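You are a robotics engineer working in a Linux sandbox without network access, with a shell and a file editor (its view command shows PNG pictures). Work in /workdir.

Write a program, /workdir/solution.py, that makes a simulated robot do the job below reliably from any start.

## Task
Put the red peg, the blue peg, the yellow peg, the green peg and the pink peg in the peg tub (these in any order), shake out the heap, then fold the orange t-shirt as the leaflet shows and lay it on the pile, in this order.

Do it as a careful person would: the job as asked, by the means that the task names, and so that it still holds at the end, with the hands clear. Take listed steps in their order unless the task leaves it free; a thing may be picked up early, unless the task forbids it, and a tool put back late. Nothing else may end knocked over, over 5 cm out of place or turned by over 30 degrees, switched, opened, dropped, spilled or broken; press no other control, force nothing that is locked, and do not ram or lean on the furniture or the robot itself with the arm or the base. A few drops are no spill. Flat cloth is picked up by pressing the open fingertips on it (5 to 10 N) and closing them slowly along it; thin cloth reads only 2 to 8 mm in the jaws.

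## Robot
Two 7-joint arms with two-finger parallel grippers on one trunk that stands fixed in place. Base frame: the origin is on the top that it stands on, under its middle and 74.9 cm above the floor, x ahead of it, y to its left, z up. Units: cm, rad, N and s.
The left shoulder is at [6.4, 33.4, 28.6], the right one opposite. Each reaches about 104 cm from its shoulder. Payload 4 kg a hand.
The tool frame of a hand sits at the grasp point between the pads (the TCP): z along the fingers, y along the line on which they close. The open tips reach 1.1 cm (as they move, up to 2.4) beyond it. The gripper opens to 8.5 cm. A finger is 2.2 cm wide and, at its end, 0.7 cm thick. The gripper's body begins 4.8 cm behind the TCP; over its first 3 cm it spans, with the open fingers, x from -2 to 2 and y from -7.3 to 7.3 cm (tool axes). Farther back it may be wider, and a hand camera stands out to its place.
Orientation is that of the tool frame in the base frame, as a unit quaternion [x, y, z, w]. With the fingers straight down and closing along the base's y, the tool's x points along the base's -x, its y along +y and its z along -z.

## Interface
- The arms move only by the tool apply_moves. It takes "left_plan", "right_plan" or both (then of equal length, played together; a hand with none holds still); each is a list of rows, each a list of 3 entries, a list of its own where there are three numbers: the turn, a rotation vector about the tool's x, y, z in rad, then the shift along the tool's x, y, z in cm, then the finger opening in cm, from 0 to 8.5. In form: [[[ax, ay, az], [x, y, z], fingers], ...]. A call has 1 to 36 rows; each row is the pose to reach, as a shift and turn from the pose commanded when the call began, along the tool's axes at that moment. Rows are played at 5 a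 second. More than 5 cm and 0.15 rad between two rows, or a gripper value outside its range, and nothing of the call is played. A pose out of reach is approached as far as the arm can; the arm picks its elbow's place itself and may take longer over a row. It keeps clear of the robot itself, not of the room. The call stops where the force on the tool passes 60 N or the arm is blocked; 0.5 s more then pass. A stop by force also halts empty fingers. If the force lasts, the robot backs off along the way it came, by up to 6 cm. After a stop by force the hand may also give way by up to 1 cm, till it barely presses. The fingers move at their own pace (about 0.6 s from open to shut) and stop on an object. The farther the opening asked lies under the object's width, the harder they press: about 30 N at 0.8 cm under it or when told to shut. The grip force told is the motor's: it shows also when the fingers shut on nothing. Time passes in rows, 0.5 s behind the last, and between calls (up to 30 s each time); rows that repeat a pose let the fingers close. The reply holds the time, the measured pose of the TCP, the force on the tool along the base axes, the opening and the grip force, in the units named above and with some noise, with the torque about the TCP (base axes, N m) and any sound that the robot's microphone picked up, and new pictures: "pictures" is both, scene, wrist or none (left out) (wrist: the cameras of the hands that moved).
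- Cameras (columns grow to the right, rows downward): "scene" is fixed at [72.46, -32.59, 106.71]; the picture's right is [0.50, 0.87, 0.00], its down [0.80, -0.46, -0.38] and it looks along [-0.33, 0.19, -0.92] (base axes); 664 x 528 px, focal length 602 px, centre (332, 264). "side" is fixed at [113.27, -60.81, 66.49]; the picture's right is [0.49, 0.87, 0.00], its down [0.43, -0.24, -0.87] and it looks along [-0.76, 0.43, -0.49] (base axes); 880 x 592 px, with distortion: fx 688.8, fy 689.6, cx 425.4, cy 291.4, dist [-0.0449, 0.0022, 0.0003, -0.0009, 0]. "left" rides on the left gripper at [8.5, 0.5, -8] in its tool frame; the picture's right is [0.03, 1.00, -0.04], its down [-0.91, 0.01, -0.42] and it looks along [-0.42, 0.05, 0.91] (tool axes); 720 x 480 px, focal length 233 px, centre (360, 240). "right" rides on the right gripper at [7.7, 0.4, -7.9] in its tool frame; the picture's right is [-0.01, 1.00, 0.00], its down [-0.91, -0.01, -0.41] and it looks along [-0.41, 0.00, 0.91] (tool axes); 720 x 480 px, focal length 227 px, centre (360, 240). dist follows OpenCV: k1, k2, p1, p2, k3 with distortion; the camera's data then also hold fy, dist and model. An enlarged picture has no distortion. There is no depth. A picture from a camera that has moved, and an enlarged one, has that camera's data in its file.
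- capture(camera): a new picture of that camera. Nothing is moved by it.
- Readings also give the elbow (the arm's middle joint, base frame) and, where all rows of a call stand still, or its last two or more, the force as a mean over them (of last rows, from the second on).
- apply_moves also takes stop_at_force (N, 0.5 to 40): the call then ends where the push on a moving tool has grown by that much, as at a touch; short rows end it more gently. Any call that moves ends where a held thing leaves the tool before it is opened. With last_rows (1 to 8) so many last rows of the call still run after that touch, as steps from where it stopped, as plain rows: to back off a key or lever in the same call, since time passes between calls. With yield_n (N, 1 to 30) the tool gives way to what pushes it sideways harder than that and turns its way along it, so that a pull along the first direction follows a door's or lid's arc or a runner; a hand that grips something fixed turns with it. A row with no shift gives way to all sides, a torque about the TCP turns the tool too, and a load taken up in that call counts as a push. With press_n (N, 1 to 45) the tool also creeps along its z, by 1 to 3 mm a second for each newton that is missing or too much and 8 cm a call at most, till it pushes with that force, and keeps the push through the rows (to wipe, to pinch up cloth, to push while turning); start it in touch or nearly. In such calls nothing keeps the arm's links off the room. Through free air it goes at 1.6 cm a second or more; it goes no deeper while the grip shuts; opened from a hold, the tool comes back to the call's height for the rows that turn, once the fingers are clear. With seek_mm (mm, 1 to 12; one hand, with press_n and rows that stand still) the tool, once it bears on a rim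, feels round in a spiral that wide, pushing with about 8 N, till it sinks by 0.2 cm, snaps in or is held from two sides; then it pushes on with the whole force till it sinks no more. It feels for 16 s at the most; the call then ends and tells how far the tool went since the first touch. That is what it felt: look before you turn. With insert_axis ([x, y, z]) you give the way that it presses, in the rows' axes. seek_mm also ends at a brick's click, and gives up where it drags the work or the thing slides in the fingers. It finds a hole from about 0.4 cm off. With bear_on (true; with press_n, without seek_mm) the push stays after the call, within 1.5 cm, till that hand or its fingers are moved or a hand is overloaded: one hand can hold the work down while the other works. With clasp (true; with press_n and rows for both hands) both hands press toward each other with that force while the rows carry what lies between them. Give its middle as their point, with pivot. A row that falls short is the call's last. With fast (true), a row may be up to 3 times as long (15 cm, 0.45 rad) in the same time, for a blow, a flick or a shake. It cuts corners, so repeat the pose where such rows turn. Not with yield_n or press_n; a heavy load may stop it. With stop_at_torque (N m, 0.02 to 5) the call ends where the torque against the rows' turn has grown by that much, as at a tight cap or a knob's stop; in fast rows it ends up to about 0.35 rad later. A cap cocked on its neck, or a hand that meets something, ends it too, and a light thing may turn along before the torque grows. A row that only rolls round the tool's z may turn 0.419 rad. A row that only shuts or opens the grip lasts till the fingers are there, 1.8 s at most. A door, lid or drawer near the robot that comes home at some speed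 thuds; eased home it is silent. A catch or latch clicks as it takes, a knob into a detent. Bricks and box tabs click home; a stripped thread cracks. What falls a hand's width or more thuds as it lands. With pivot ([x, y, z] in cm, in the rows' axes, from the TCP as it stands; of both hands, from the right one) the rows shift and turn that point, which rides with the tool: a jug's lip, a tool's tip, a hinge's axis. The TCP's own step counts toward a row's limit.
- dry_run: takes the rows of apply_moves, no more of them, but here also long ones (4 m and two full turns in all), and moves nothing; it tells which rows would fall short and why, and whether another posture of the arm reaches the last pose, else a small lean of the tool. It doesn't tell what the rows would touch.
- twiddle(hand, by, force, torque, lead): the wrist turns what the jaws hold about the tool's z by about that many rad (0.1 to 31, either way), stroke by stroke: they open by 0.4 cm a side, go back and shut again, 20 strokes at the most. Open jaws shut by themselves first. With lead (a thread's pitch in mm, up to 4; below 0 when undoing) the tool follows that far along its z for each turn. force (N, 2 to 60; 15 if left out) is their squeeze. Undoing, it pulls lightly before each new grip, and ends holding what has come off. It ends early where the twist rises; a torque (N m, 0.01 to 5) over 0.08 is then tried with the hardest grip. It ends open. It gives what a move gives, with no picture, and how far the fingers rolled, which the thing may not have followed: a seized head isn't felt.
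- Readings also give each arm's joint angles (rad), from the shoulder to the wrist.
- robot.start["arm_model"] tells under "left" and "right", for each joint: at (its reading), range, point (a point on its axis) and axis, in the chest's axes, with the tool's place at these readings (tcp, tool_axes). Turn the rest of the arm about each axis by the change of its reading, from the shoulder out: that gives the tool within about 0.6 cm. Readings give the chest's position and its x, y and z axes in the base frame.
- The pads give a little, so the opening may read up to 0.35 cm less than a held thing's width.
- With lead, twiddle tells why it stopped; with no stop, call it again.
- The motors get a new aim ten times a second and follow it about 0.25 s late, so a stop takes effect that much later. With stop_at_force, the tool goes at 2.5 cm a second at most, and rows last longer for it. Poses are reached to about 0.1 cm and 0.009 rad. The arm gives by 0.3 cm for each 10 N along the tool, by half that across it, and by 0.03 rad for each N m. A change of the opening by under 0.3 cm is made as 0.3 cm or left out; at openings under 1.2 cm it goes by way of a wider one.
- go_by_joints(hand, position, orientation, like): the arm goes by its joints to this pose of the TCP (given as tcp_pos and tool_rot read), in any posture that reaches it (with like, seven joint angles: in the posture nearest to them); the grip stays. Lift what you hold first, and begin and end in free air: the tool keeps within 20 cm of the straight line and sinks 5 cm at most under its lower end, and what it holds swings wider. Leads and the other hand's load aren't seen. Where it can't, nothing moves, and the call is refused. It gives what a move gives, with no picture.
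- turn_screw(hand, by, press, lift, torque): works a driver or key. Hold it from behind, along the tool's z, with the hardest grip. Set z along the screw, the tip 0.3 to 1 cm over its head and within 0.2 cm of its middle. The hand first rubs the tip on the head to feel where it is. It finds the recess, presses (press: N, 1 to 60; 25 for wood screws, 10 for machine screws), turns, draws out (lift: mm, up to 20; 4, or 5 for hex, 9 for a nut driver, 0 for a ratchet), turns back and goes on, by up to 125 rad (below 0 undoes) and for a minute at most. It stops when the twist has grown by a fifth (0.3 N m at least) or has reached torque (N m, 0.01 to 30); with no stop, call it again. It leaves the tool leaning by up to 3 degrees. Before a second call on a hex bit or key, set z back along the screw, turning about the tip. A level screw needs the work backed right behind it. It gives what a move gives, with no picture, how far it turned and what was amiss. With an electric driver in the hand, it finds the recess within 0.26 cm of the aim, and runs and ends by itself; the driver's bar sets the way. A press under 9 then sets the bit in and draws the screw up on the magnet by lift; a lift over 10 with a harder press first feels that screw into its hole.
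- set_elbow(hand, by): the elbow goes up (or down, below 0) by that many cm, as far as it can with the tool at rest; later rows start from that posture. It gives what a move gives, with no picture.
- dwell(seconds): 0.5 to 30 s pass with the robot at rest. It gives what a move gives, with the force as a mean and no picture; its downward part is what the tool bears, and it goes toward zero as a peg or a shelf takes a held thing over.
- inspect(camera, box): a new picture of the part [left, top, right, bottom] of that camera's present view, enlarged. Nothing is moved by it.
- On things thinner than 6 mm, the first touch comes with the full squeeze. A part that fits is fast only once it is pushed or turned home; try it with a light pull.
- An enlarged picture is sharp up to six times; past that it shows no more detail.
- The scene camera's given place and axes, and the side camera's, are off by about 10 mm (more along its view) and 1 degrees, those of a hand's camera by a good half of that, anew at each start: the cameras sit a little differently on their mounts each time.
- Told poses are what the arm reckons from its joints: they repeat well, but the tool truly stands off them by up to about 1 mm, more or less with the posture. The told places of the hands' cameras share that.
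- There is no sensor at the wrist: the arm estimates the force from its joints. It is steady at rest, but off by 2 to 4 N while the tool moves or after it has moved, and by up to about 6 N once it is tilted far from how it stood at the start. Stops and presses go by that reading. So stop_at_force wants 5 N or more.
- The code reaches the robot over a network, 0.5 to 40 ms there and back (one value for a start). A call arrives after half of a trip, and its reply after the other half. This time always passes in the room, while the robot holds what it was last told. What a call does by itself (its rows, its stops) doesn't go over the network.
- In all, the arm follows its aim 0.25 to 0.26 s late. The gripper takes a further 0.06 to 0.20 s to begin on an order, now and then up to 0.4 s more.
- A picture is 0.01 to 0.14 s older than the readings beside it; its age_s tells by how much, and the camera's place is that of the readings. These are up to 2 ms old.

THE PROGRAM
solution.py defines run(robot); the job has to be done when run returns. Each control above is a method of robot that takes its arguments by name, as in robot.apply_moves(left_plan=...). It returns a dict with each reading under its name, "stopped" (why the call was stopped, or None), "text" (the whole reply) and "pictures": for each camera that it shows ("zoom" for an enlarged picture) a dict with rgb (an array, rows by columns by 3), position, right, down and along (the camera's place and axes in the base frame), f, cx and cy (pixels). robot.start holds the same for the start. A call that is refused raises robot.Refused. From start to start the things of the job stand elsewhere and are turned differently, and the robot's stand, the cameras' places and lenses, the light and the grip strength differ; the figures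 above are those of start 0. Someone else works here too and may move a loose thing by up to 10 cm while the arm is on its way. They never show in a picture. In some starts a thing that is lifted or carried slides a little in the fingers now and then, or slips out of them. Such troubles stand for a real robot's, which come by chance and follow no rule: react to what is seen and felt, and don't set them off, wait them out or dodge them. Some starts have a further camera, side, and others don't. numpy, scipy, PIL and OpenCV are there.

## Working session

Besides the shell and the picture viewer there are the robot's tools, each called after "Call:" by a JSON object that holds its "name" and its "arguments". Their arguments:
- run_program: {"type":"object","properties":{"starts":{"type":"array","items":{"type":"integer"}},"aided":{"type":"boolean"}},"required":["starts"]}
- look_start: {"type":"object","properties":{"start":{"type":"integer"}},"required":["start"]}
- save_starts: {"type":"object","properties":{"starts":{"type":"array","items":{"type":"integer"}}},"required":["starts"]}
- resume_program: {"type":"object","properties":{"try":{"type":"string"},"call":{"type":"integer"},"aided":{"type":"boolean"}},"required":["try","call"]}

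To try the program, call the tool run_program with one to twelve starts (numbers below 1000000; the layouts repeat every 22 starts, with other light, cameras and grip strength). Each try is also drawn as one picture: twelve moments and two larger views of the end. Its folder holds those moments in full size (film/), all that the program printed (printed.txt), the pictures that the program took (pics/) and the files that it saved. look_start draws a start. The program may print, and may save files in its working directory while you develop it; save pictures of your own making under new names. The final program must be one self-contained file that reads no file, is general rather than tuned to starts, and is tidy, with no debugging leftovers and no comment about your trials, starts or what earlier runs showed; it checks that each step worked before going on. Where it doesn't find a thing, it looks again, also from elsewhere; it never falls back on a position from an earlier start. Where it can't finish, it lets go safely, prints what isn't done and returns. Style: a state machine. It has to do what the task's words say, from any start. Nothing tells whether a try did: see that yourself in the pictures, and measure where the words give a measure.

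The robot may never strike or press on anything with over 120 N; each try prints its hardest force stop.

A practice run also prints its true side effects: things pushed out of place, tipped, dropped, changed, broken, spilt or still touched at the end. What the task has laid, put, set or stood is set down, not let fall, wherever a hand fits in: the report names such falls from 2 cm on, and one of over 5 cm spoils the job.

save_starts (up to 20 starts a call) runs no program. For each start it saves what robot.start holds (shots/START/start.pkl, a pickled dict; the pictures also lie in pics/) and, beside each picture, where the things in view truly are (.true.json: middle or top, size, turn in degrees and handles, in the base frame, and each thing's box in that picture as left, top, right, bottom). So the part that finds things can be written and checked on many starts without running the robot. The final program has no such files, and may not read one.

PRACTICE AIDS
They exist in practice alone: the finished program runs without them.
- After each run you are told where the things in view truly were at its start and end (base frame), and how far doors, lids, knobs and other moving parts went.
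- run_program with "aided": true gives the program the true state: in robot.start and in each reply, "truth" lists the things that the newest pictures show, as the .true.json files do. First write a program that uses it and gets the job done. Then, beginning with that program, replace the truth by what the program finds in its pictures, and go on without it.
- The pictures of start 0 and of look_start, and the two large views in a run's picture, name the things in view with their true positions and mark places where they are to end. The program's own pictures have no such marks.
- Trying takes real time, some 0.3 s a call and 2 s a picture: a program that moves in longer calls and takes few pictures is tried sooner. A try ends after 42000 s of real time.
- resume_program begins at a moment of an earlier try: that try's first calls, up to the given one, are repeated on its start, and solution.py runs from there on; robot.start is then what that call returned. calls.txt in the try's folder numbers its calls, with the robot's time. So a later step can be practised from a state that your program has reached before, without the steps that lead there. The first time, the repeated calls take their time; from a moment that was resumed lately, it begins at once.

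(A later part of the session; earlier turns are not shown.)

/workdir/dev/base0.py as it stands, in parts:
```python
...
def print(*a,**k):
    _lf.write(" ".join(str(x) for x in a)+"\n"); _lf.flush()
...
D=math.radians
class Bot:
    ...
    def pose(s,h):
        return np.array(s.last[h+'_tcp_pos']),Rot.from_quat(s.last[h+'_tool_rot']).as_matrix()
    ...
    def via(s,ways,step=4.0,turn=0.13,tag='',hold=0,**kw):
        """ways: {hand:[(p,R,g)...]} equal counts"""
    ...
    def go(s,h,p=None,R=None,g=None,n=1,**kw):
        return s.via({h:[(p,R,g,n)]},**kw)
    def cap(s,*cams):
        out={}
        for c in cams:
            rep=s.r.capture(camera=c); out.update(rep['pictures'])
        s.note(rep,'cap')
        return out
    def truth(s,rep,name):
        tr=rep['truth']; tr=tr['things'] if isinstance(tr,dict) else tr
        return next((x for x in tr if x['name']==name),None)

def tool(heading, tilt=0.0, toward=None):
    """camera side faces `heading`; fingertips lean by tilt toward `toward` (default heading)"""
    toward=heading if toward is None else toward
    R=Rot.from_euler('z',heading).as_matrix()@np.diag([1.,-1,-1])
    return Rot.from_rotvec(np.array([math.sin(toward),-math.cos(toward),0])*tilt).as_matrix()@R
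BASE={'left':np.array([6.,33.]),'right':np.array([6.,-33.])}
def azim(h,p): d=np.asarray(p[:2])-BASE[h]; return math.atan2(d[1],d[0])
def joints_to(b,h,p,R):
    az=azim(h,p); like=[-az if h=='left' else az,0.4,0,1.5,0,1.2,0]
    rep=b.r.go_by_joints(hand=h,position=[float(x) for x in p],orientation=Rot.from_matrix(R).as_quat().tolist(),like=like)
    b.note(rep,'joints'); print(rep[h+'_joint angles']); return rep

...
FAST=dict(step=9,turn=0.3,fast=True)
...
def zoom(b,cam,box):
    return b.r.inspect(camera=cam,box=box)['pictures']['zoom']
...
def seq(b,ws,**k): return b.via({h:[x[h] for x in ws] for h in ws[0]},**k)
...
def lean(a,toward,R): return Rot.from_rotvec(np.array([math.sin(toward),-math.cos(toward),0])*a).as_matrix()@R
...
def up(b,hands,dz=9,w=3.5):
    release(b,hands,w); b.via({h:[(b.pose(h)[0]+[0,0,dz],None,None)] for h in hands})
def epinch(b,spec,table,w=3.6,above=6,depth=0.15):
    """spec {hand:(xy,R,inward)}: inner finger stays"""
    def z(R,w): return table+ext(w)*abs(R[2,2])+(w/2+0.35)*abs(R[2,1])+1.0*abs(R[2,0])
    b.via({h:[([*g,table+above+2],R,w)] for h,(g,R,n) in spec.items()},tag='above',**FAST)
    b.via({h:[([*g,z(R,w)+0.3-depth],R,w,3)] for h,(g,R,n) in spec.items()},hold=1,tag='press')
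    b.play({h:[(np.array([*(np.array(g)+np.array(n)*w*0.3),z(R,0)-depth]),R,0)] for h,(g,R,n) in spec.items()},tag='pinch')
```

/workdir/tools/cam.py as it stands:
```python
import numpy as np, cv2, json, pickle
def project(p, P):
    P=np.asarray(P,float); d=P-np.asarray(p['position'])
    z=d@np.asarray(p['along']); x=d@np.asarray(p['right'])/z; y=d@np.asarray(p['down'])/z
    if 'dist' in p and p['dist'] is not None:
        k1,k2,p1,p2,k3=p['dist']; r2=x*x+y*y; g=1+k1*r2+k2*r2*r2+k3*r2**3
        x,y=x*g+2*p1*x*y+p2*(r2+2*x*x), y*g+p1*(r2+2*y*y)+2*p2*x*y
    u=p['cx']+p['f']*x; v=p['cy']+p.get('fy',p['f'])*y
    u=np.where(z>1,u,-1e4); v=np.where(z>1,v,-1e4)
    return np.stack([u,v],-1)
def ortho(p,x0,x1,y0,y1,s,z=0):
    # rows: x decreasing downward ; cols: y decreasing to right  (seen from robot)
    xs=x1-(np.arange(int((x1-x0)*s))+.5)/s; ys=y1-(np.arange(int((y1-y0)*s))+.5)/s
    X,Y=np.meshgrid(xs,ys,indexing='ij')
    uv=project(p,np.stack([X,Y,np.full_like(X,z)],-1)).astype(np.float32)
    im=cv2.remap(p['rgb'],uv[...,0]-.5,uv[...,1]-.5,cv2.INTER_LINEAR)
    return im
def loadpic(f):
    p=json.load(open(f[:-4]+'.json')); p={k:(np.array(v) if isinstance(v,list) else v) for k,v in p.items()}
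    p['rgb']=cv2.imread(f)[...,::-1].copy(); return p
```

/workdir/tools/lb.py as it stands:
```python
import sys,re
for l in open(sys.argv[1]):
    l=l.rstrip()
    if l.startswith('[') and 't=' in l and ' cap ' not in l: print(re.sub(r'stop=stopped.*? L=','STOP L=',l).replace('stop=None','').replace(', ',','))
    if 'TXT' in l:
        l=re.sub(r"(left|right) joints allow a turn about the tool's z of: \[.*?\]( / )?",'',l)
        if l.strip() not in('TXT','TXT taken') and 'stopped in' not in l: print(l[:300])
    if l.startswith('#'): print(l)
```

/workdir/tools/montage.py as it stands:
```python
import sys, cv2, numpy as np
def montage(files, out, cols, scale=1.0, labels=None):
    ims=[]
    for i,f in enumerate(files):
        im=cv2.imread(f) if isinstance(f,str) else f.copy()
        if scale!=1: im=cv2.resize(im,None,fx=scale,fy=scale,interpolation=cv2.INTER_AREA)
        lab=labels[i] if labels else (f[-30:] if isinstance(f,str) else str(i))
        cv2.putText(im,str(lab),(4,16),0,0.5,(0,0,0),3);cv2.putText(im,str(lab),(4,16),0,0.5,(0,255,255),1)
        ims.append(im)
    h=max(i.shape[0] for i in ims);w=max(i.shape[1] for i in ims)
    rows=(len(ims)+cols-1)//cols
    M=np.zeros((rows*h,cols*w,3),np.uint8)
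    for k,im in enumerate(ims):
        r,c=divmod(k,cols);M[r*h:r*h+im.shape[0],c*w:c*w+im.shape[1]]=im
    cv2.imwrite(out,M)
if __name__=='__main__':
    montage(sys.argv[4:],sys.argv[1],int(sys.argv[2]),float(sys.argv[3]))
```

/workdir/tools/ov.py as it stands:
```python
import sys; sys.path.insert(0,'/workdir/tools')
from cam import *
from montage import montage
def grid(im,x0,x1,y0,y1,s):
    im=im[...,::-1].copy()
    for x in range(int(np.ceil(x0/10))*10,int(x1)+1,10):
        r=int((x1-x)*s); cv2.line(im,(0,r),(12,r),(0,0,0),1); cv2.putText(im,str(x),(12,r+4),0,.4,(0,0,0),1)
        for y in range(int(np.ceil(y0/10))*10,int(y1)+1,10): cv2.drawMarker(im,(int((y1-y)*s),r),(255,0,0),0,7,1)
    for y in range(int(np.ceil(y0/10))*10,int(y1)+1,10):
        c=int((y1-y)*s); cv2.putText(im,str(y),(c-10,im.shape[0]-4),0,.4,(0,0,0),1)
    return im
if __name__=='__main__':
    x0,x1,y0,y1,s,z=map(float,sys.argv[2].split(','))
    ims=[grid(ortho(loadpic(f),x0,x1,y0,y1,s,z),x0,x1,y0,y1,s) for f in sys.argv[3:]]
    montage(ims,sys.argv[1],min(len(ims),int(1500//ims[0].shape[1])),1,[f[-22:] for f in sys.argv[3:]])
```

```bash
cd /workdir; R=019_start3; python tools/lb.py runs/$R/log.txt | cut -c1-200 | grep  "press\|pinch\|arc\|TXT"; python tools/ov.py view/b.png 76,112,-30,6,15,6.5 $(ls runs/$R/pics/*right.png | tail -1); python tools/montage.py view/a.png 3 0.6 $(ls runs/$R/pics/*zoom.png | tail -4) view/b.png  ; tail -1 runs/$R/calls.txt
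```

```text
[  10.9] t=188.9 press  L=[34.99,19.87,45.11] o=3.51 F=[0.6,0.1,2.0] R=[60.78,-13.73,1.87] o=6.03 F=[-1.3,1.6,5.9]
[  31.1] t=190.5 pinch  L=[34.99,19.87,45.11] o=3.51 F=[0.6,0.0,2.0] R=[61.95,-13.88,2.16] o=0.65 F=[2.7,1.3,9.5]
122 204.1 s inspect
```

View /workdir/view/a.png

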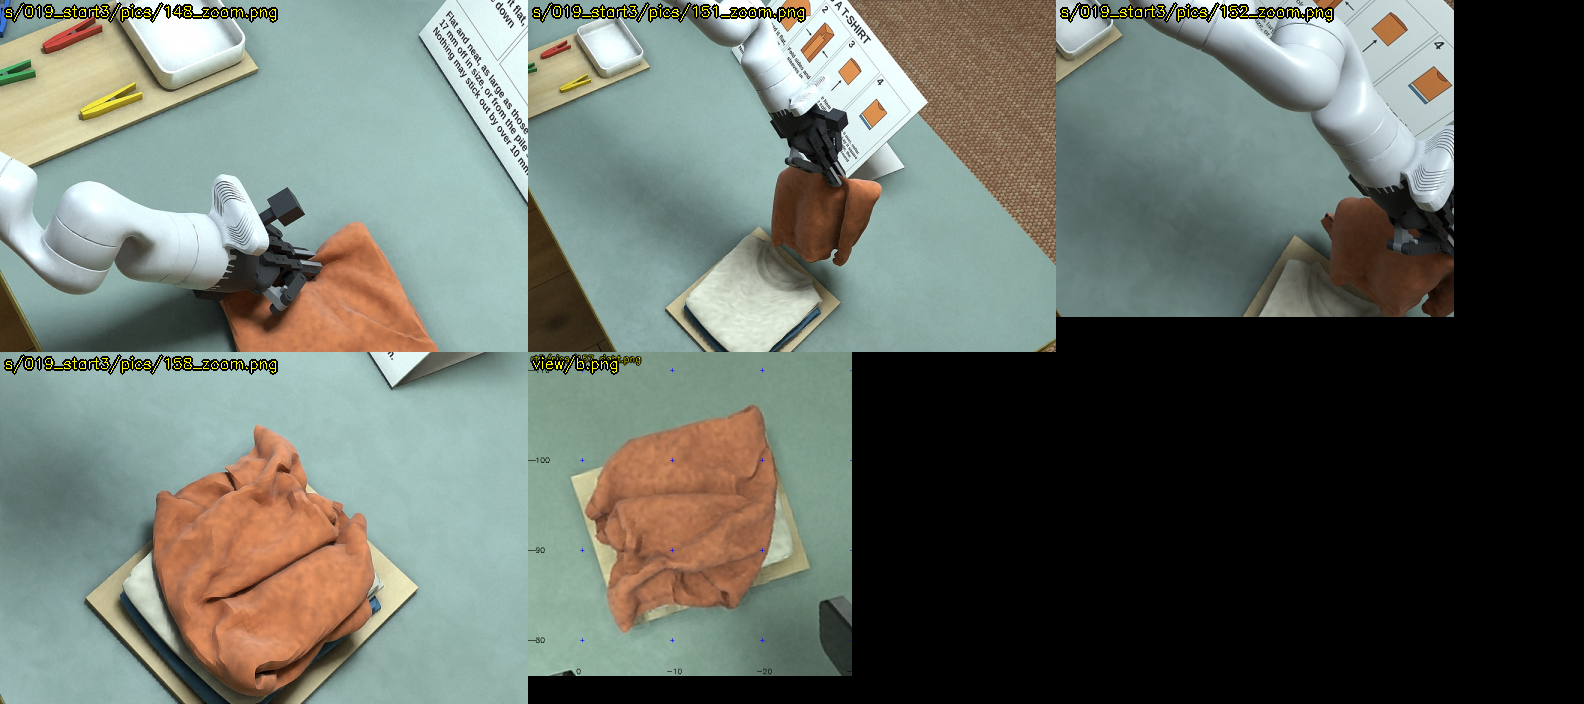

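```bash
cd /workdir; cat > dev/e15.py <<'E'
def run(robot):
    b=Bot(robot); table=-0.6
    RL=tool(D(-15),D(18)); RR=tool(D(5),D(6))
    b.via({'left':[([70,2,22],RL,5)],'right':[([72,-26,20],RR,5)]},**FAST)
    epinch(b,{'left':([76.3,-5.6],RL,[0,-0.5]),'right':([76.5,-23.0],RR,[0,0.5])},table+0.1,w=5)
    zoom(b,'side',[440,320,660,500])
    ym=-14.3; w=8.0
    def both(x,z,t): return {'left':([x,ym+w,z],lean(D(t),0,RL),0),'right':([x,ym-w,z],lean(D(t),0,RR),0)}
    seq(b,[both(72,9,0),both(63,20,-5),both(62,28,-5),both(70,28,10)],hold=2)
    zoom(b,'side',[400,230,660,470])
    seq(b,[both(70,20.5,5),both(65,17.5,0),both(51,5.5,-6),both(48,3.2,-6)],step=3)
    up(b,['left','right'],w=4)
    b.via({'left':[([45,5,30],None,None),([35,20,45],tool(0),None)],'right':[([45,-23,25],None,None),([40,-14,30],tool(0,D(25)),8.5)]},**FAST)
    b.cap('right'); zoom(b,'side',[420,290,620,440])
E
cat dev/base0.py dev/e15.py > solution.py
```

```text
(no output)
```

Call:
{"name": "resume_program", "arguments": {"try": "016_start3", "call": 108, "aided": true}}

```text
start 3: the program ran to its end; ended at 205 s after 13 calls; force stops 0; side effects: none; picture: runs/020_start3/film.png
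truly, at the start (base frame, cm): red peg middle [23.1, -24.8, 0.9], turned 99.0 degrees; peg tub inside top [27.5, -12.9, 0.7], turned 5.0 degrees; blue peg middle [15.6, -30.9, 0.0], turned 156.0 degrees; yellow peg middle [33.9, -24.1, 0.9], turned 96.0 degrees; green peg middle [25.8, -34.3, 0.9], turned 89.0 degrees; pink peg middle [18.1, -38.7, 0.2], turned 62.0 degrees; orange t-shirt middle [59.0, -1.0, 2.6], its own corners (two of the hem, then the upper outer ends) [[59.5, -8.9, -0.4], [58.6, -1.7, -0.4], [68.8, 4.0, -0.5], [51.3, -6.5, -0.5]], the middle of its top edge [61.2, 7.4, -0.1], 21% lying open; folding leaflet middle [59.0, 23.3, 12.7], turned 0.0 degrees; peg tub middle [27.5, -12.9, 2.1], turned 5.0 degrees
truly, at the end (base frame, cm): red peg middle [23.1, -24.8, 0.9], turned 99.0 degrees; peg tub inside top [27.5, -12.9, 0.7], turned 5.0 degrees; blue peg middle [15.6, -30.9, 0.0], turned 156.0 degrees; yellow peg middle [33.9, -24.1, 0.9], turned 96.0 degrees; green peg middle [25.8, -34.3, 0.9], turned 89.0 degrees; pink peg middle [18.1, -38.7, 0.2], turned 62.0 degrees; orange t-shirt middle [54.6, -10.5, 1.3], its own corners (two of the hem, then the upper outer ends) [[54.5, -7.0, 3.4], [51.5, -23.2, 0.3], [67.3, -19.0, -0.4], [55.2, -12.9, 0.6]], the middle of its top edge [58.1, -4.0, 2.0], 32% lying open; peg tub middle [27.5, -12.9, 2.1], turned 5.0 degrees; peg board middle [28.4, -22.8, -0.1], turned 5.0 degrees; folding leaflet middle [59.0, 23.3, 12.7], turned 0.0 degrees
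```

```bash
cd /workdir; R=020_start3; python tools/lb.py runs/$R/log.txt | cut -c1-200 | grep  "press\|pinch\|arc\|TXT"; python tools/ov.py view/b.png 40,73,-30,2,17,1 $(ls runs/$R/pics/*right.png | tail -1); python tools/montage.py view/a.png 2 0.6 $(ls runs/$R/pics/*zoom.png | tail -3) view/b.png  ; tail -1 runs/$R/calls.txt
```

```text
[  12.3] t=189.2 press  L=[76.2,-5.91,2.23] o=5.15 F=[-3.0,-1.5,12.0] R=[76.62,-23.06,2.16] o=5.07 F=[-0.2,-0.6,6.8]
[  31.3] t=190.4 pinch  L=[76.44,-6.58,2.62] o=0.47 F=[-2.4,-2.6,19.7] R=[76.62,-21.73,2.41] o=0.36 F=[0.1,4.2,10.9]
121 204.7 s inspect
```

View /workdir/view/a.png

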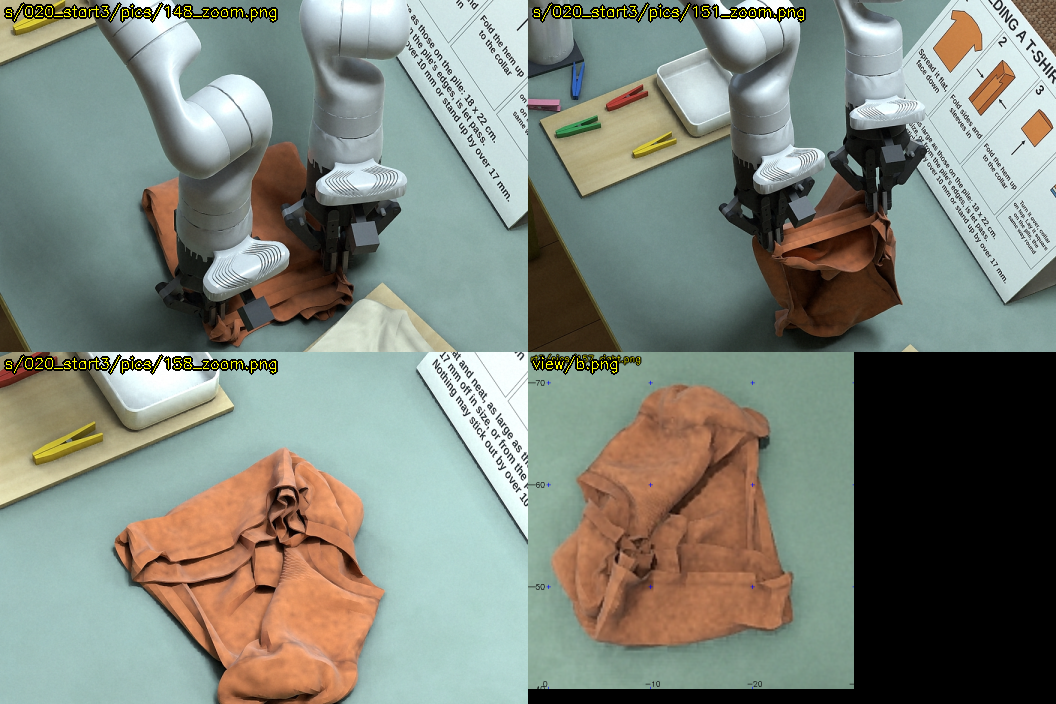

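```bash
cd /workdir; cat > dev/e16.py <<'E'
def run(robot):
    b=Bot(robot); table=-0.6
    RL=tool(D(90)); RR=tool(D(-90))
    b.via({'left':[([58,-2,22],RL,5)],'right':[([58,-24,20],RR,5)]},**FAST)
    epinch(b,{'left':([61.2,-7.6],RL,[0.5,0]),'right':([60.9,-20.8],RR,[0.5,0])},table+0.2,w=5.5)
    ym=-14.2; w=6.7
    def both(x,z,t): return {'left':([x,ym+w,z],lean(D(t),0,RL),0),'right':([x,ym-w,z],lean(D(t),0,RR),0)}
    seq(b,[both(65,9,5),both(72,20,20),both(73,28,30),both(45,28,0)],hold=2)
    zoom(b,'side',[360,200,600,420])
    seq(b,[both(45,23,0),both(50,19.5,0),both(65,5.5,5),both(68,3.0,8)],step=3)
    up(b,['left','right'],w=4)
    b.via({'left':[([55,5,30],None,None),([35,20,45],tool(0),None)],'right':[([55,-23,25],None,None),([42,-14,30],tool(0,D(25)),8.5)]},**FAST)
    b.cap('right'); zoom(b,'side',[420,290,620,440])
E
cat dev/base0.py dev/e16.py > solution.py
```

```text
(no output)
```

Call:
{"name": "resume_program", "arguments": {"try": "016_start3", "call": 108, "aided": true}}

```text
start 3: the program ran to its end; ended at 206 s after 12 calls; force stops 0; side effects: none; picture: runs/021_start3/film.png
truly, at the start (base frame, cm): red peg middle [23.1, -24.8, 0.9], turned 99.0 degrees; peg tub inside top [27.5, -12.9, 0.7], turned 5.0 degrees; blue peg middle [15.6, -30.9, 0.0], turned 156.0 degrees; yellow peg middle [33.9, -24.1, 0.9], turned 96.0 degrees; green peg middle [25.8, -34.3, 0.9], turned 89.0 degrees; pink peg middle [18.1, -38.7, 0.2], turned 62.0 degrees; orange t-shirt middle [59.0, -1.0, 2.6], its own corners (two of the hem, then the upper outer ends) [[59.5, -8.9, -0.4], [58.6, -1.7, -0.4], [68.8, 4.0, -0.5], [51.3, -6.5, -0.5]], the middle of its top edge [61.2, 7.4, -0.1], 21% lying open; folding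 leaflet middle [59.0, 23.3, 12.7], turned 0.0 degrees; peg tub middle [27.5, -12.9, 2.1], turned 5.0 degrees
truly, at the end (base frame, cm): red peg middle [23.1, -24.8, 0.9], turned 99.0 degrees; peg tub inside top [27.5, -12.9, 0.7], turned 5.0 degrees; blue peg middle [15.6, -30.9, 0.0], turned 156.0 degrees; yellow peg middle [33.9, -24.1, 0.9], turned 96.0 degrees; green peg middle [25.8, -34.3, 0.9], turned 89.0 degrees; pink peg middle [18.1, -38.7, 0.2], turned 62.0 degrees; orange t-shirt middle [60.5, -13.9, 0.9], its own corners (two of the hem, then the upper outer ends) [[51.5, -7.8, -0.3], [52.2, -22.3, -0.1], [55.6, -14.9, 1.1], [57.2, -13.4, 1.3]], the middle of its top edge [48.8, -14.7, -0.4], 28% lying open; peg tub middle [27.5, -12.9, 2.1], turned 5.0 degrees; peg board middle [28.4, -22.8, -0.1], turned 5.0 degrees; folding leaflet middle [59.0, 23.3, 12.7], turned 0.0 degrees
```

```bash
cd /workdir; R=021_start3; python tools/lb.py runs/$R/log.txt | cut -c1-200 | grep  "press\|pinch\|arc\|TXT"; python tools/ov.py view/b.png 43,75,-30,2,17,1 $(ls runs/$R/pics/*right.png | tail -1); python tools/montage.py view/a.png 3 0.6 $(ls runs/$R/pics/*zoom.png | tail -2) view/b.png  ; tail -1 runs/$R/calls.txt
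```

```text
[  14.2] t=189.6 press  L=[61.3,-7.69,2.14] o=5.59 F=[1.1,1.6,9.0] R=[61.06,-20.73,2.06] o=5.59 F=[-0.2,-2.0,7.3]
[  42.5] t=191.2 pinch  L=[62.2,-7.6,2.56] o=0.68 F=[2.4,0.6,15.3] R=[61.99,-20.81,2.51] o=0.83 F=[1.0,0.3,13.1]
120 205.7 s inspect
```

View /workdir/view/a.png

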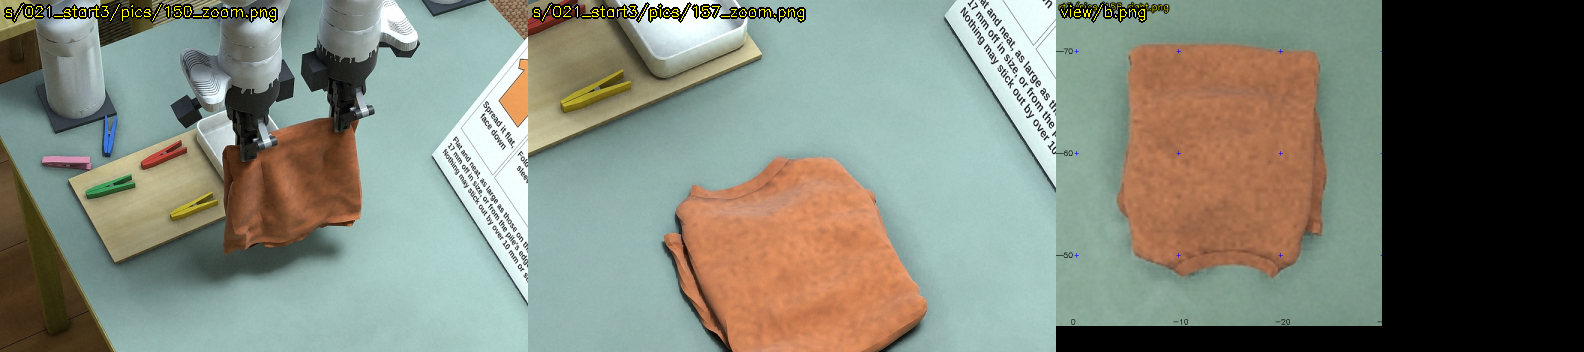

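```bash
cd /workdir; cat > dev/e17.py <<'E'
def run(robot):
    import os,json
    sid=int(os.getcwd().split('start')[-1])
    b=Bot(robot)
    joints_to(b,'left',[55,5,42],tool(D(-25),D(35)))
    joints_to(b,'right',[70,-25,38],tool(D(10),D(40)))
    rep=robot.capture(camera='right')
    for n in('pile board','folded cream t-shirt','folded blue t-shirt'): print('#',b.truth(rep,n))
    t=b.truth(rep,'pile board'); P=np.array(t.get('middle',t.get('centre'))); a=D(t.get('turn',t.get('turn_deg',0))); sz=t['size']; table=P[2]-sz[2]/2
    l=np.array([math.cos(a),math.sin(a),0]); c=np.array([-l[1],l[0],0]); hl,hc=sz[0]/2,sz[1]/2
    Z=np.array([0,0,1.])
    def spot(h,gap,z,sh=np.zeros(3)):
        s=1 if h=='left' else -1
        p=P-l*(hl-3)+c*s*(hc+0.8+gap)+sh; p[2]=table
        az=azim(h,p); r=np.linalg.norm(p[:2]-BASE[h]); tl=D(50)
        R=tool(az,tl); 
        return (p+Z*z-R[:,2]*2.0,R,0)
    if sid in(3,13):
        H=('left','right')
        seq(b,[{h:spot(h,1.5,10) for h in H},{h:spot(h,1.5,1.4) for h in H}],hold=1,pictures='wrist')
        for g in(0.6,0.3,0,-0.3,-0.6):
            seq(b,[{h:spot(h,g,1.3) for h in H}],hold=2,tag=f'gap{g}'); print('#',b.last['left_mean force'],b.last['right_mean force'])
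            if (np.array(b.last['left_mean force'])-np.array(b.last['right_mean force']))@c>24: break
        zoom(b,'side',[480,380,760,592])
        sh=np.array([-18,3,0])
        seq(b,[{h:spot(h,g,1.3,sh) for h in H}],step=1.5,hold=2,tag='pull'); rep=robot.capture(camera='side')
        for n in('pile board','folded cream t-shirt','folded blue t-shirt'): print('#',b.truth(rep,n))
        seq(b,[{h:spot(h,g,1.3) for h in H}],step=1.5,hold=2,tag='push')
        seq(b,[{h:spot(h,1.5,1.3) for h in H},{h:spot(h,1.5,25) for h in H}],hold=1)
    else:
        h='right'; p=P-l*(hl-0.9); p[2]=table+sz[2]; R=tool(a,D(40))
        q=p-R[:,2]*2.4+R[:,0]*0.9
        b.via({h:[(q+Z*10,R,0),(q+Z*1,R,0)]},hold=1); b.go(h,q-Z*0.5,R,0,n=3,hold=2,pictures='wrist',tag='press')
        b.go(h,q-Z*0.5+[-15,0,0],step=1.5,tag='pull'); b.go(h,q+[-15,0,25])
    rep=robot.capture(camera='right')
    for n in('pile board','folded cream t-shirt','folded blue t-shirt'): print('#',b.truth(rep,n))
E
cat dev/base0.py dev/e17.py > solution.py; python -c "
import json; t=json.load(open('shots/0/pics/000_scene.true.json')); print(str(t)[:900])"
```

```text
{'time_s': 0.0, 'things': [{'name': 'red peg', 'centre': [23.7, -23.7, 0.6], 'size': [7.4, 1.9, 1.2], 'yaw': 100.0, 'tilt': 0, 'foot_top_z': [0.0, 1.2], 'box': [216, 241, 252, 271]}, {'name': 'peg tub inside', 'top': [27.8, -11.7, 0.4], 'size': [13.2, 10.2], 'yaw': 6.0}, {'name': 'blue peg', 'centre': [15.6, -24.2, -0.3], 'size': [7.4, 1.9, 1.2], 'yaw': -77.0, 'tilt': 0, 'foot_top_z': [-0.9, 0.3], 'box': [195, 213, 229, 242]}, {'name': 'yellow peg', 'centre': [34.5, -22.8, 0.6], 'size': [7.4, 1.9, 1.2], 'yaw': 97.0, 'tilt': 0, 'foot_top_z': [0.0, 1.2], 'box': [246, 285, 283, 315]}, {'name': 'green peg', 'centre': [16.5, -35.7, -0.3], 'size': [7.4, 1.9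, 1.2], 'yaw': 150.0, 'tilt': 0, 'foot_top_z': [-0.9, 0.3], 'box': [155, 238, 168, 276]}, {'name': 'pink peg', 'centre': [33.1, -36.8, 0.6], 'size': [7.4, 1.9, 1.2], 'yaw': 125.0, 'tilt': 0, 'foot_top_z': [0.0, 1.2], 'box': [179, 310, 207, 3
```

```bash
cd /workdir; sed -i "s/P=np.array(t.get('middle',t.get('centre'))); a=D(t.get('turn',t.get('turn_deg',0)))/P=np.array(t['centre']); a=D(t['yaw'])/" dev/e17.py; cat dev/base0.py dev/e17.py > solution.py
```

```text
(no output)
```

Call:
{"name": "run_program", "arguments": {"starts": [3,13,0], "aided": true}}

```text
start 3: the program crashed; ended at 17 s after 3 calls; force stops 0; side effects: none; picture: runs/022_start3/film.png
truly, at the start (base frame, cm): red peg middle [23.1, -24.8, 0.9], turned 99.0 degrees; peg tub inside top [27.5, -12.9, 0.7], turned 5.0 degrees; blue peg middle [15.6, -30.9, 0.0], turned 156.0 degrees; yellow peg middle [33.9, -24.1, 0.9], turned 96.0 degrees; green peg middle [25.8, -34.3, 0.9], turned 89.0 degrees; pink peg middle [18.1, -38.7, 0.2], turned 62.0 degrees; orange t-shirt middle [59.0, -1.0, 2.6], its own corners (two of the hem, then the upper outer ends) [[59.5, -8.9, -0.4], [58.6, -1.7, -0.4], [68.8, 4.0, -0.5], [51.3, -6.5, -0.5]], the middle of its top edge [61.2, 7.4, -0.1], 21% lying open; folding leaflet middle [59.0, 23.3, 12.7], turned 0.0 degrees; peg tub middle [27.5, -12.9, 2.1], turned 5.0 degrees
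truly, at the end (base frame, cm): red peg middle [23.1, -24.8, 0.9], turned 99.0 degrees; peg tub inside top [27.5, -12.9, 0.7], turned 5.0 degrees; blue peg middle [15.6, -30.9, 0.0], turned 156.0 degrees; yellow peg middle [33.9, -24.1, 0.9], turned 96.0 degrees; green peg middle [25.8, -34.3, 0.9], turned 89.0 degrees; pink peg middle [18.1, -38.7, 0.2], turned 62.0 degrees; orange t-shirt middle [59.0, -1.0, 2.6], its own corners (two of the hem, then the upper outer ends) [[59.5, -8.9, -0.4], [58.6, -1.7, -0.4], [68.8, 4.0, -0.5], [51.3, -6.5, -0.5]], the middle of its top edge [61.2, 7.4, -0.1], 21% lying open; folding leaflet middle [59.0, 23.3, 12.7], turned 0.0 degrees; folded cream t-shirt middle [93.9, -11.9, 3.4], turned 19.0 degrees
Traceback (most recent call last):
  File "solution.py", line 143, in run
    t=b.truth(rep,'pile board'); P=np.array(t['centre']); a=D(t['yaw']); sz=t['size']; table=P[2]-sz[2]/2
                                            ~^^^^^^^^^^
TypeError: 'NoneType' object is not subscriptable

start 13: the program crashed; ended at 17 s after 3 calls; force stops 0; side effects: none; picture: runs/022_start13/film.png
truly, at the start (base frame, cm): red peg middle [19.2, -19.5, 1.4], turned 93.0 degrees; peg tub inside top [24.8, -8.1, 1.2], turned -1.0 degrees; blue peg middle [24.6, -19.3, 1.4], turned 87.0 degrees; yellow peg middle [30.0, -20.0, 1.4], turned 90.0 degrees; green peg middle [10.7, -22.5, 0.5], turned -122.0 degrees; pink peg middle [26.4, -32.7, 1.4], turned 157.0 degrees; orange t-shirt middle [53.9, -0.2, 3.1], its own corners (two of the hem, then the upper outer ends) [[55.0, -8.0, 0.0], [53.6, -0.9, 0.0], [63.3, 5.6, 0.0], [46.6, -6.2, 0.0]], the middle of its top edge [55.4, 8.4, 0.4], 21% lying open;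 folding leaflet middle [51.3, 25.2, 13.2], turned 2.0 degrees; peg board middle [24.6, -18.1, 0.4], turned -1.0 degrees; peg tub middle [24.8, -8.1, 2.6], turned -1.0 degrees
truly, at the end (base frame, cm): red peg middle [19.2, -19.5, 1.4], turned 93.0 degrees; peg tub inside top [24.8, -8.1, 1.2], turned -1.0 degrees; blue peg middle [24.6, -19.3, 1.4], turned 87.0 degrees; yellow peg middle [30.0, -20.0, 1.4], turned 90.0 degrees; green peg middle [10.7, -22.5, 0.5], turned -122.0 degrees; pink peg middle [26.4, -32.7, 1.4], turned 157.0 degrees; orange t-shirt middle [53.9, -0.2, 3.1], its own corners (two of the hem, then the upper outer ends) [[55.0, -8.0, 0.0], [53.6, -0.9, 0.0], [63.3, 5.6, 0.0], [46.6, -6.2, 0.0]], the middle of its top edge [55.4, 8.4, 0.4], 21% lying open; folding leaflet middle [51.3, 25.2, 13.2], turned 2.0 degrees
Traceback (most recent call last):
  File "solution.py", line 143, in run
    t=b.truth(rep,'pile board'); P=np.array(t['centre']); a=D(t['yaw']); sz=t['size']; table=P[2]-sz[2]/2
                                            ~^^^^^^^^^^
TypeError: 'NoneType' object is not subscriptable

start 0: the program crashed; ended at 17 s after 3 calls; force stops 0; side effects: none; picture: runs/022_start0/film.png
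truly, at the start (base frame, cm): red peg middle [23.7, -23.7, 0.6], turned 100.0 degrees; peg tub inside top [27.8, -11.7, 0.4], turned 6.0 degrees; blue peg middle [15.6, -24.2, -0.3], turned -77.0 degrees; yellow peg middle [34.5, -22.8, 0.6], turned 97.0 degrees; green peg middle [16.5, -35.7, -0.3], turned 150.0 degrees; pink peg middle [33.1, -36.8, 0.6], turned 125.0 degrees; orange t-shirt middle [62.1, -2.2, 2.3], its own corners (two of the hem, then the upper outer ends) [[66.6, -8.8, -0.7], [62.1, -3.0, -0.7], [68.0, 7.1, -0.8], [58.3, -10.8, -0.8]], the middle of its top edge [59.8, 6.2, -0.4], 21% lying open; peg tub middle [27.8, -11.7, 1.8], turned 6.0 degrees; folding leaflet middle [51.6, 24.7, 12.4], turned 7.0 degrees; peg board middle [28.9, -21.6, -0.4], turned 6.0 degrees
truly, at the end (base frame, cm): red peg middle [23.7, -23.7, 0.6], turned 100.0 degrees; peg tub inside top [27.8, -11.7, 0.4], turned 6.0 degrees; blue peg middle [15.6, -24.2, -0.3], turned -77.0 degrees; yellow peg middle [34.5, -22.8, 0.6], turned 97.0 degrees; green peg middle [16.5, -35.7, -0.3], turned 150.0 degrees; pink peg middle [33.1, -36.8, 0.6], turned 125.0 degrees; orange t-shirt middle [62.1, -2.2, 2.3], its own corners (two of the hem, then the upper outer ends) [[66.6, -8.8, -0.7], [62.1, -3.0, -0.7], [68.0, 7.1, -0.8], [58.3, -10.8, -0.8]], the middle of its top edge [59.8, 6.2, -0.4], 21% lying open; folding leaflet middle [51.6, 24.7, 12.4], turned 7.0 degrees
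Traceback (most recent call last):
  File "solution.py", line 143, in run
    t=b.truth(rep,'pile board'); P=np.array(t['centre']); a=D(t['yaw']); sz=t['size']; table=P[2]-sz[2]/2
                                            ~^^^^^^^^^^
TypeError: 'NoneType' object is not subscriptable
```

```bash
cd /workdir; for s in 3 13 0; do python tools/lb.py runs/022_start$s/log.txt | cut -c1-190 | grep -v joints; done
```

```text
# None
# {'name': 'folded cream t-shirt', 'centre': [93.9, -11.9, 3.4], 'size': [18.9, 22.9, 2.1], 'yaw': 19.0, 'tilt': 0, 'foot_top_z': [2.4, 4.5]}
# None
# None
# None
# None
# None
# None
# None
```

```bash
cd /workdir; cat > dev/e18.py <<'E'
def run(robot):
    import pickle
    b=Bot(robot); H=('left','right'); S={'left':1,'right':-1}
    b.via({h:[([*b.pose(h)[0][:2],max(42,b.pose(h)[0][2])],None,8.5)] for h in H},**FAST)
    order=sorted(H,key=lambda h:S[h]*b.pose(h)[0][1])
    for h in order: joints_to(b,h,[44,24*S[h],50],tool(0,D(42)))
    out=[]
    def snap(*c):
        for k in c:
            rep=robot.capture(camera=k); out.append((k,{a:v for a,v in rep.items() if a!='text'}))
    snap('scene','left','right')
    b.via({h:[([36,22*S[h],48],tool(D(90*S[h]),D(22)),8.5)] for h in H},**FAST)
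    snap('left','right')
    b.via({h:[([40,24*S[h],46],tool(0,D(10)),8.5)] for h in H},**FAST)
    snap('left','right')
    b.via({'right':[([78,-15,42],tool(D(10),D(50)),8.5)],'left':[([28,48,46],tool(D(30),D(15)),8.5)]},**FAST)
    snap('scene','left','right')
    pickle.dump(out,open('survey.pkl','wb'))
E
cat dev/base0.py dev/e18.py > solution.py
```

```text
(no output)
```

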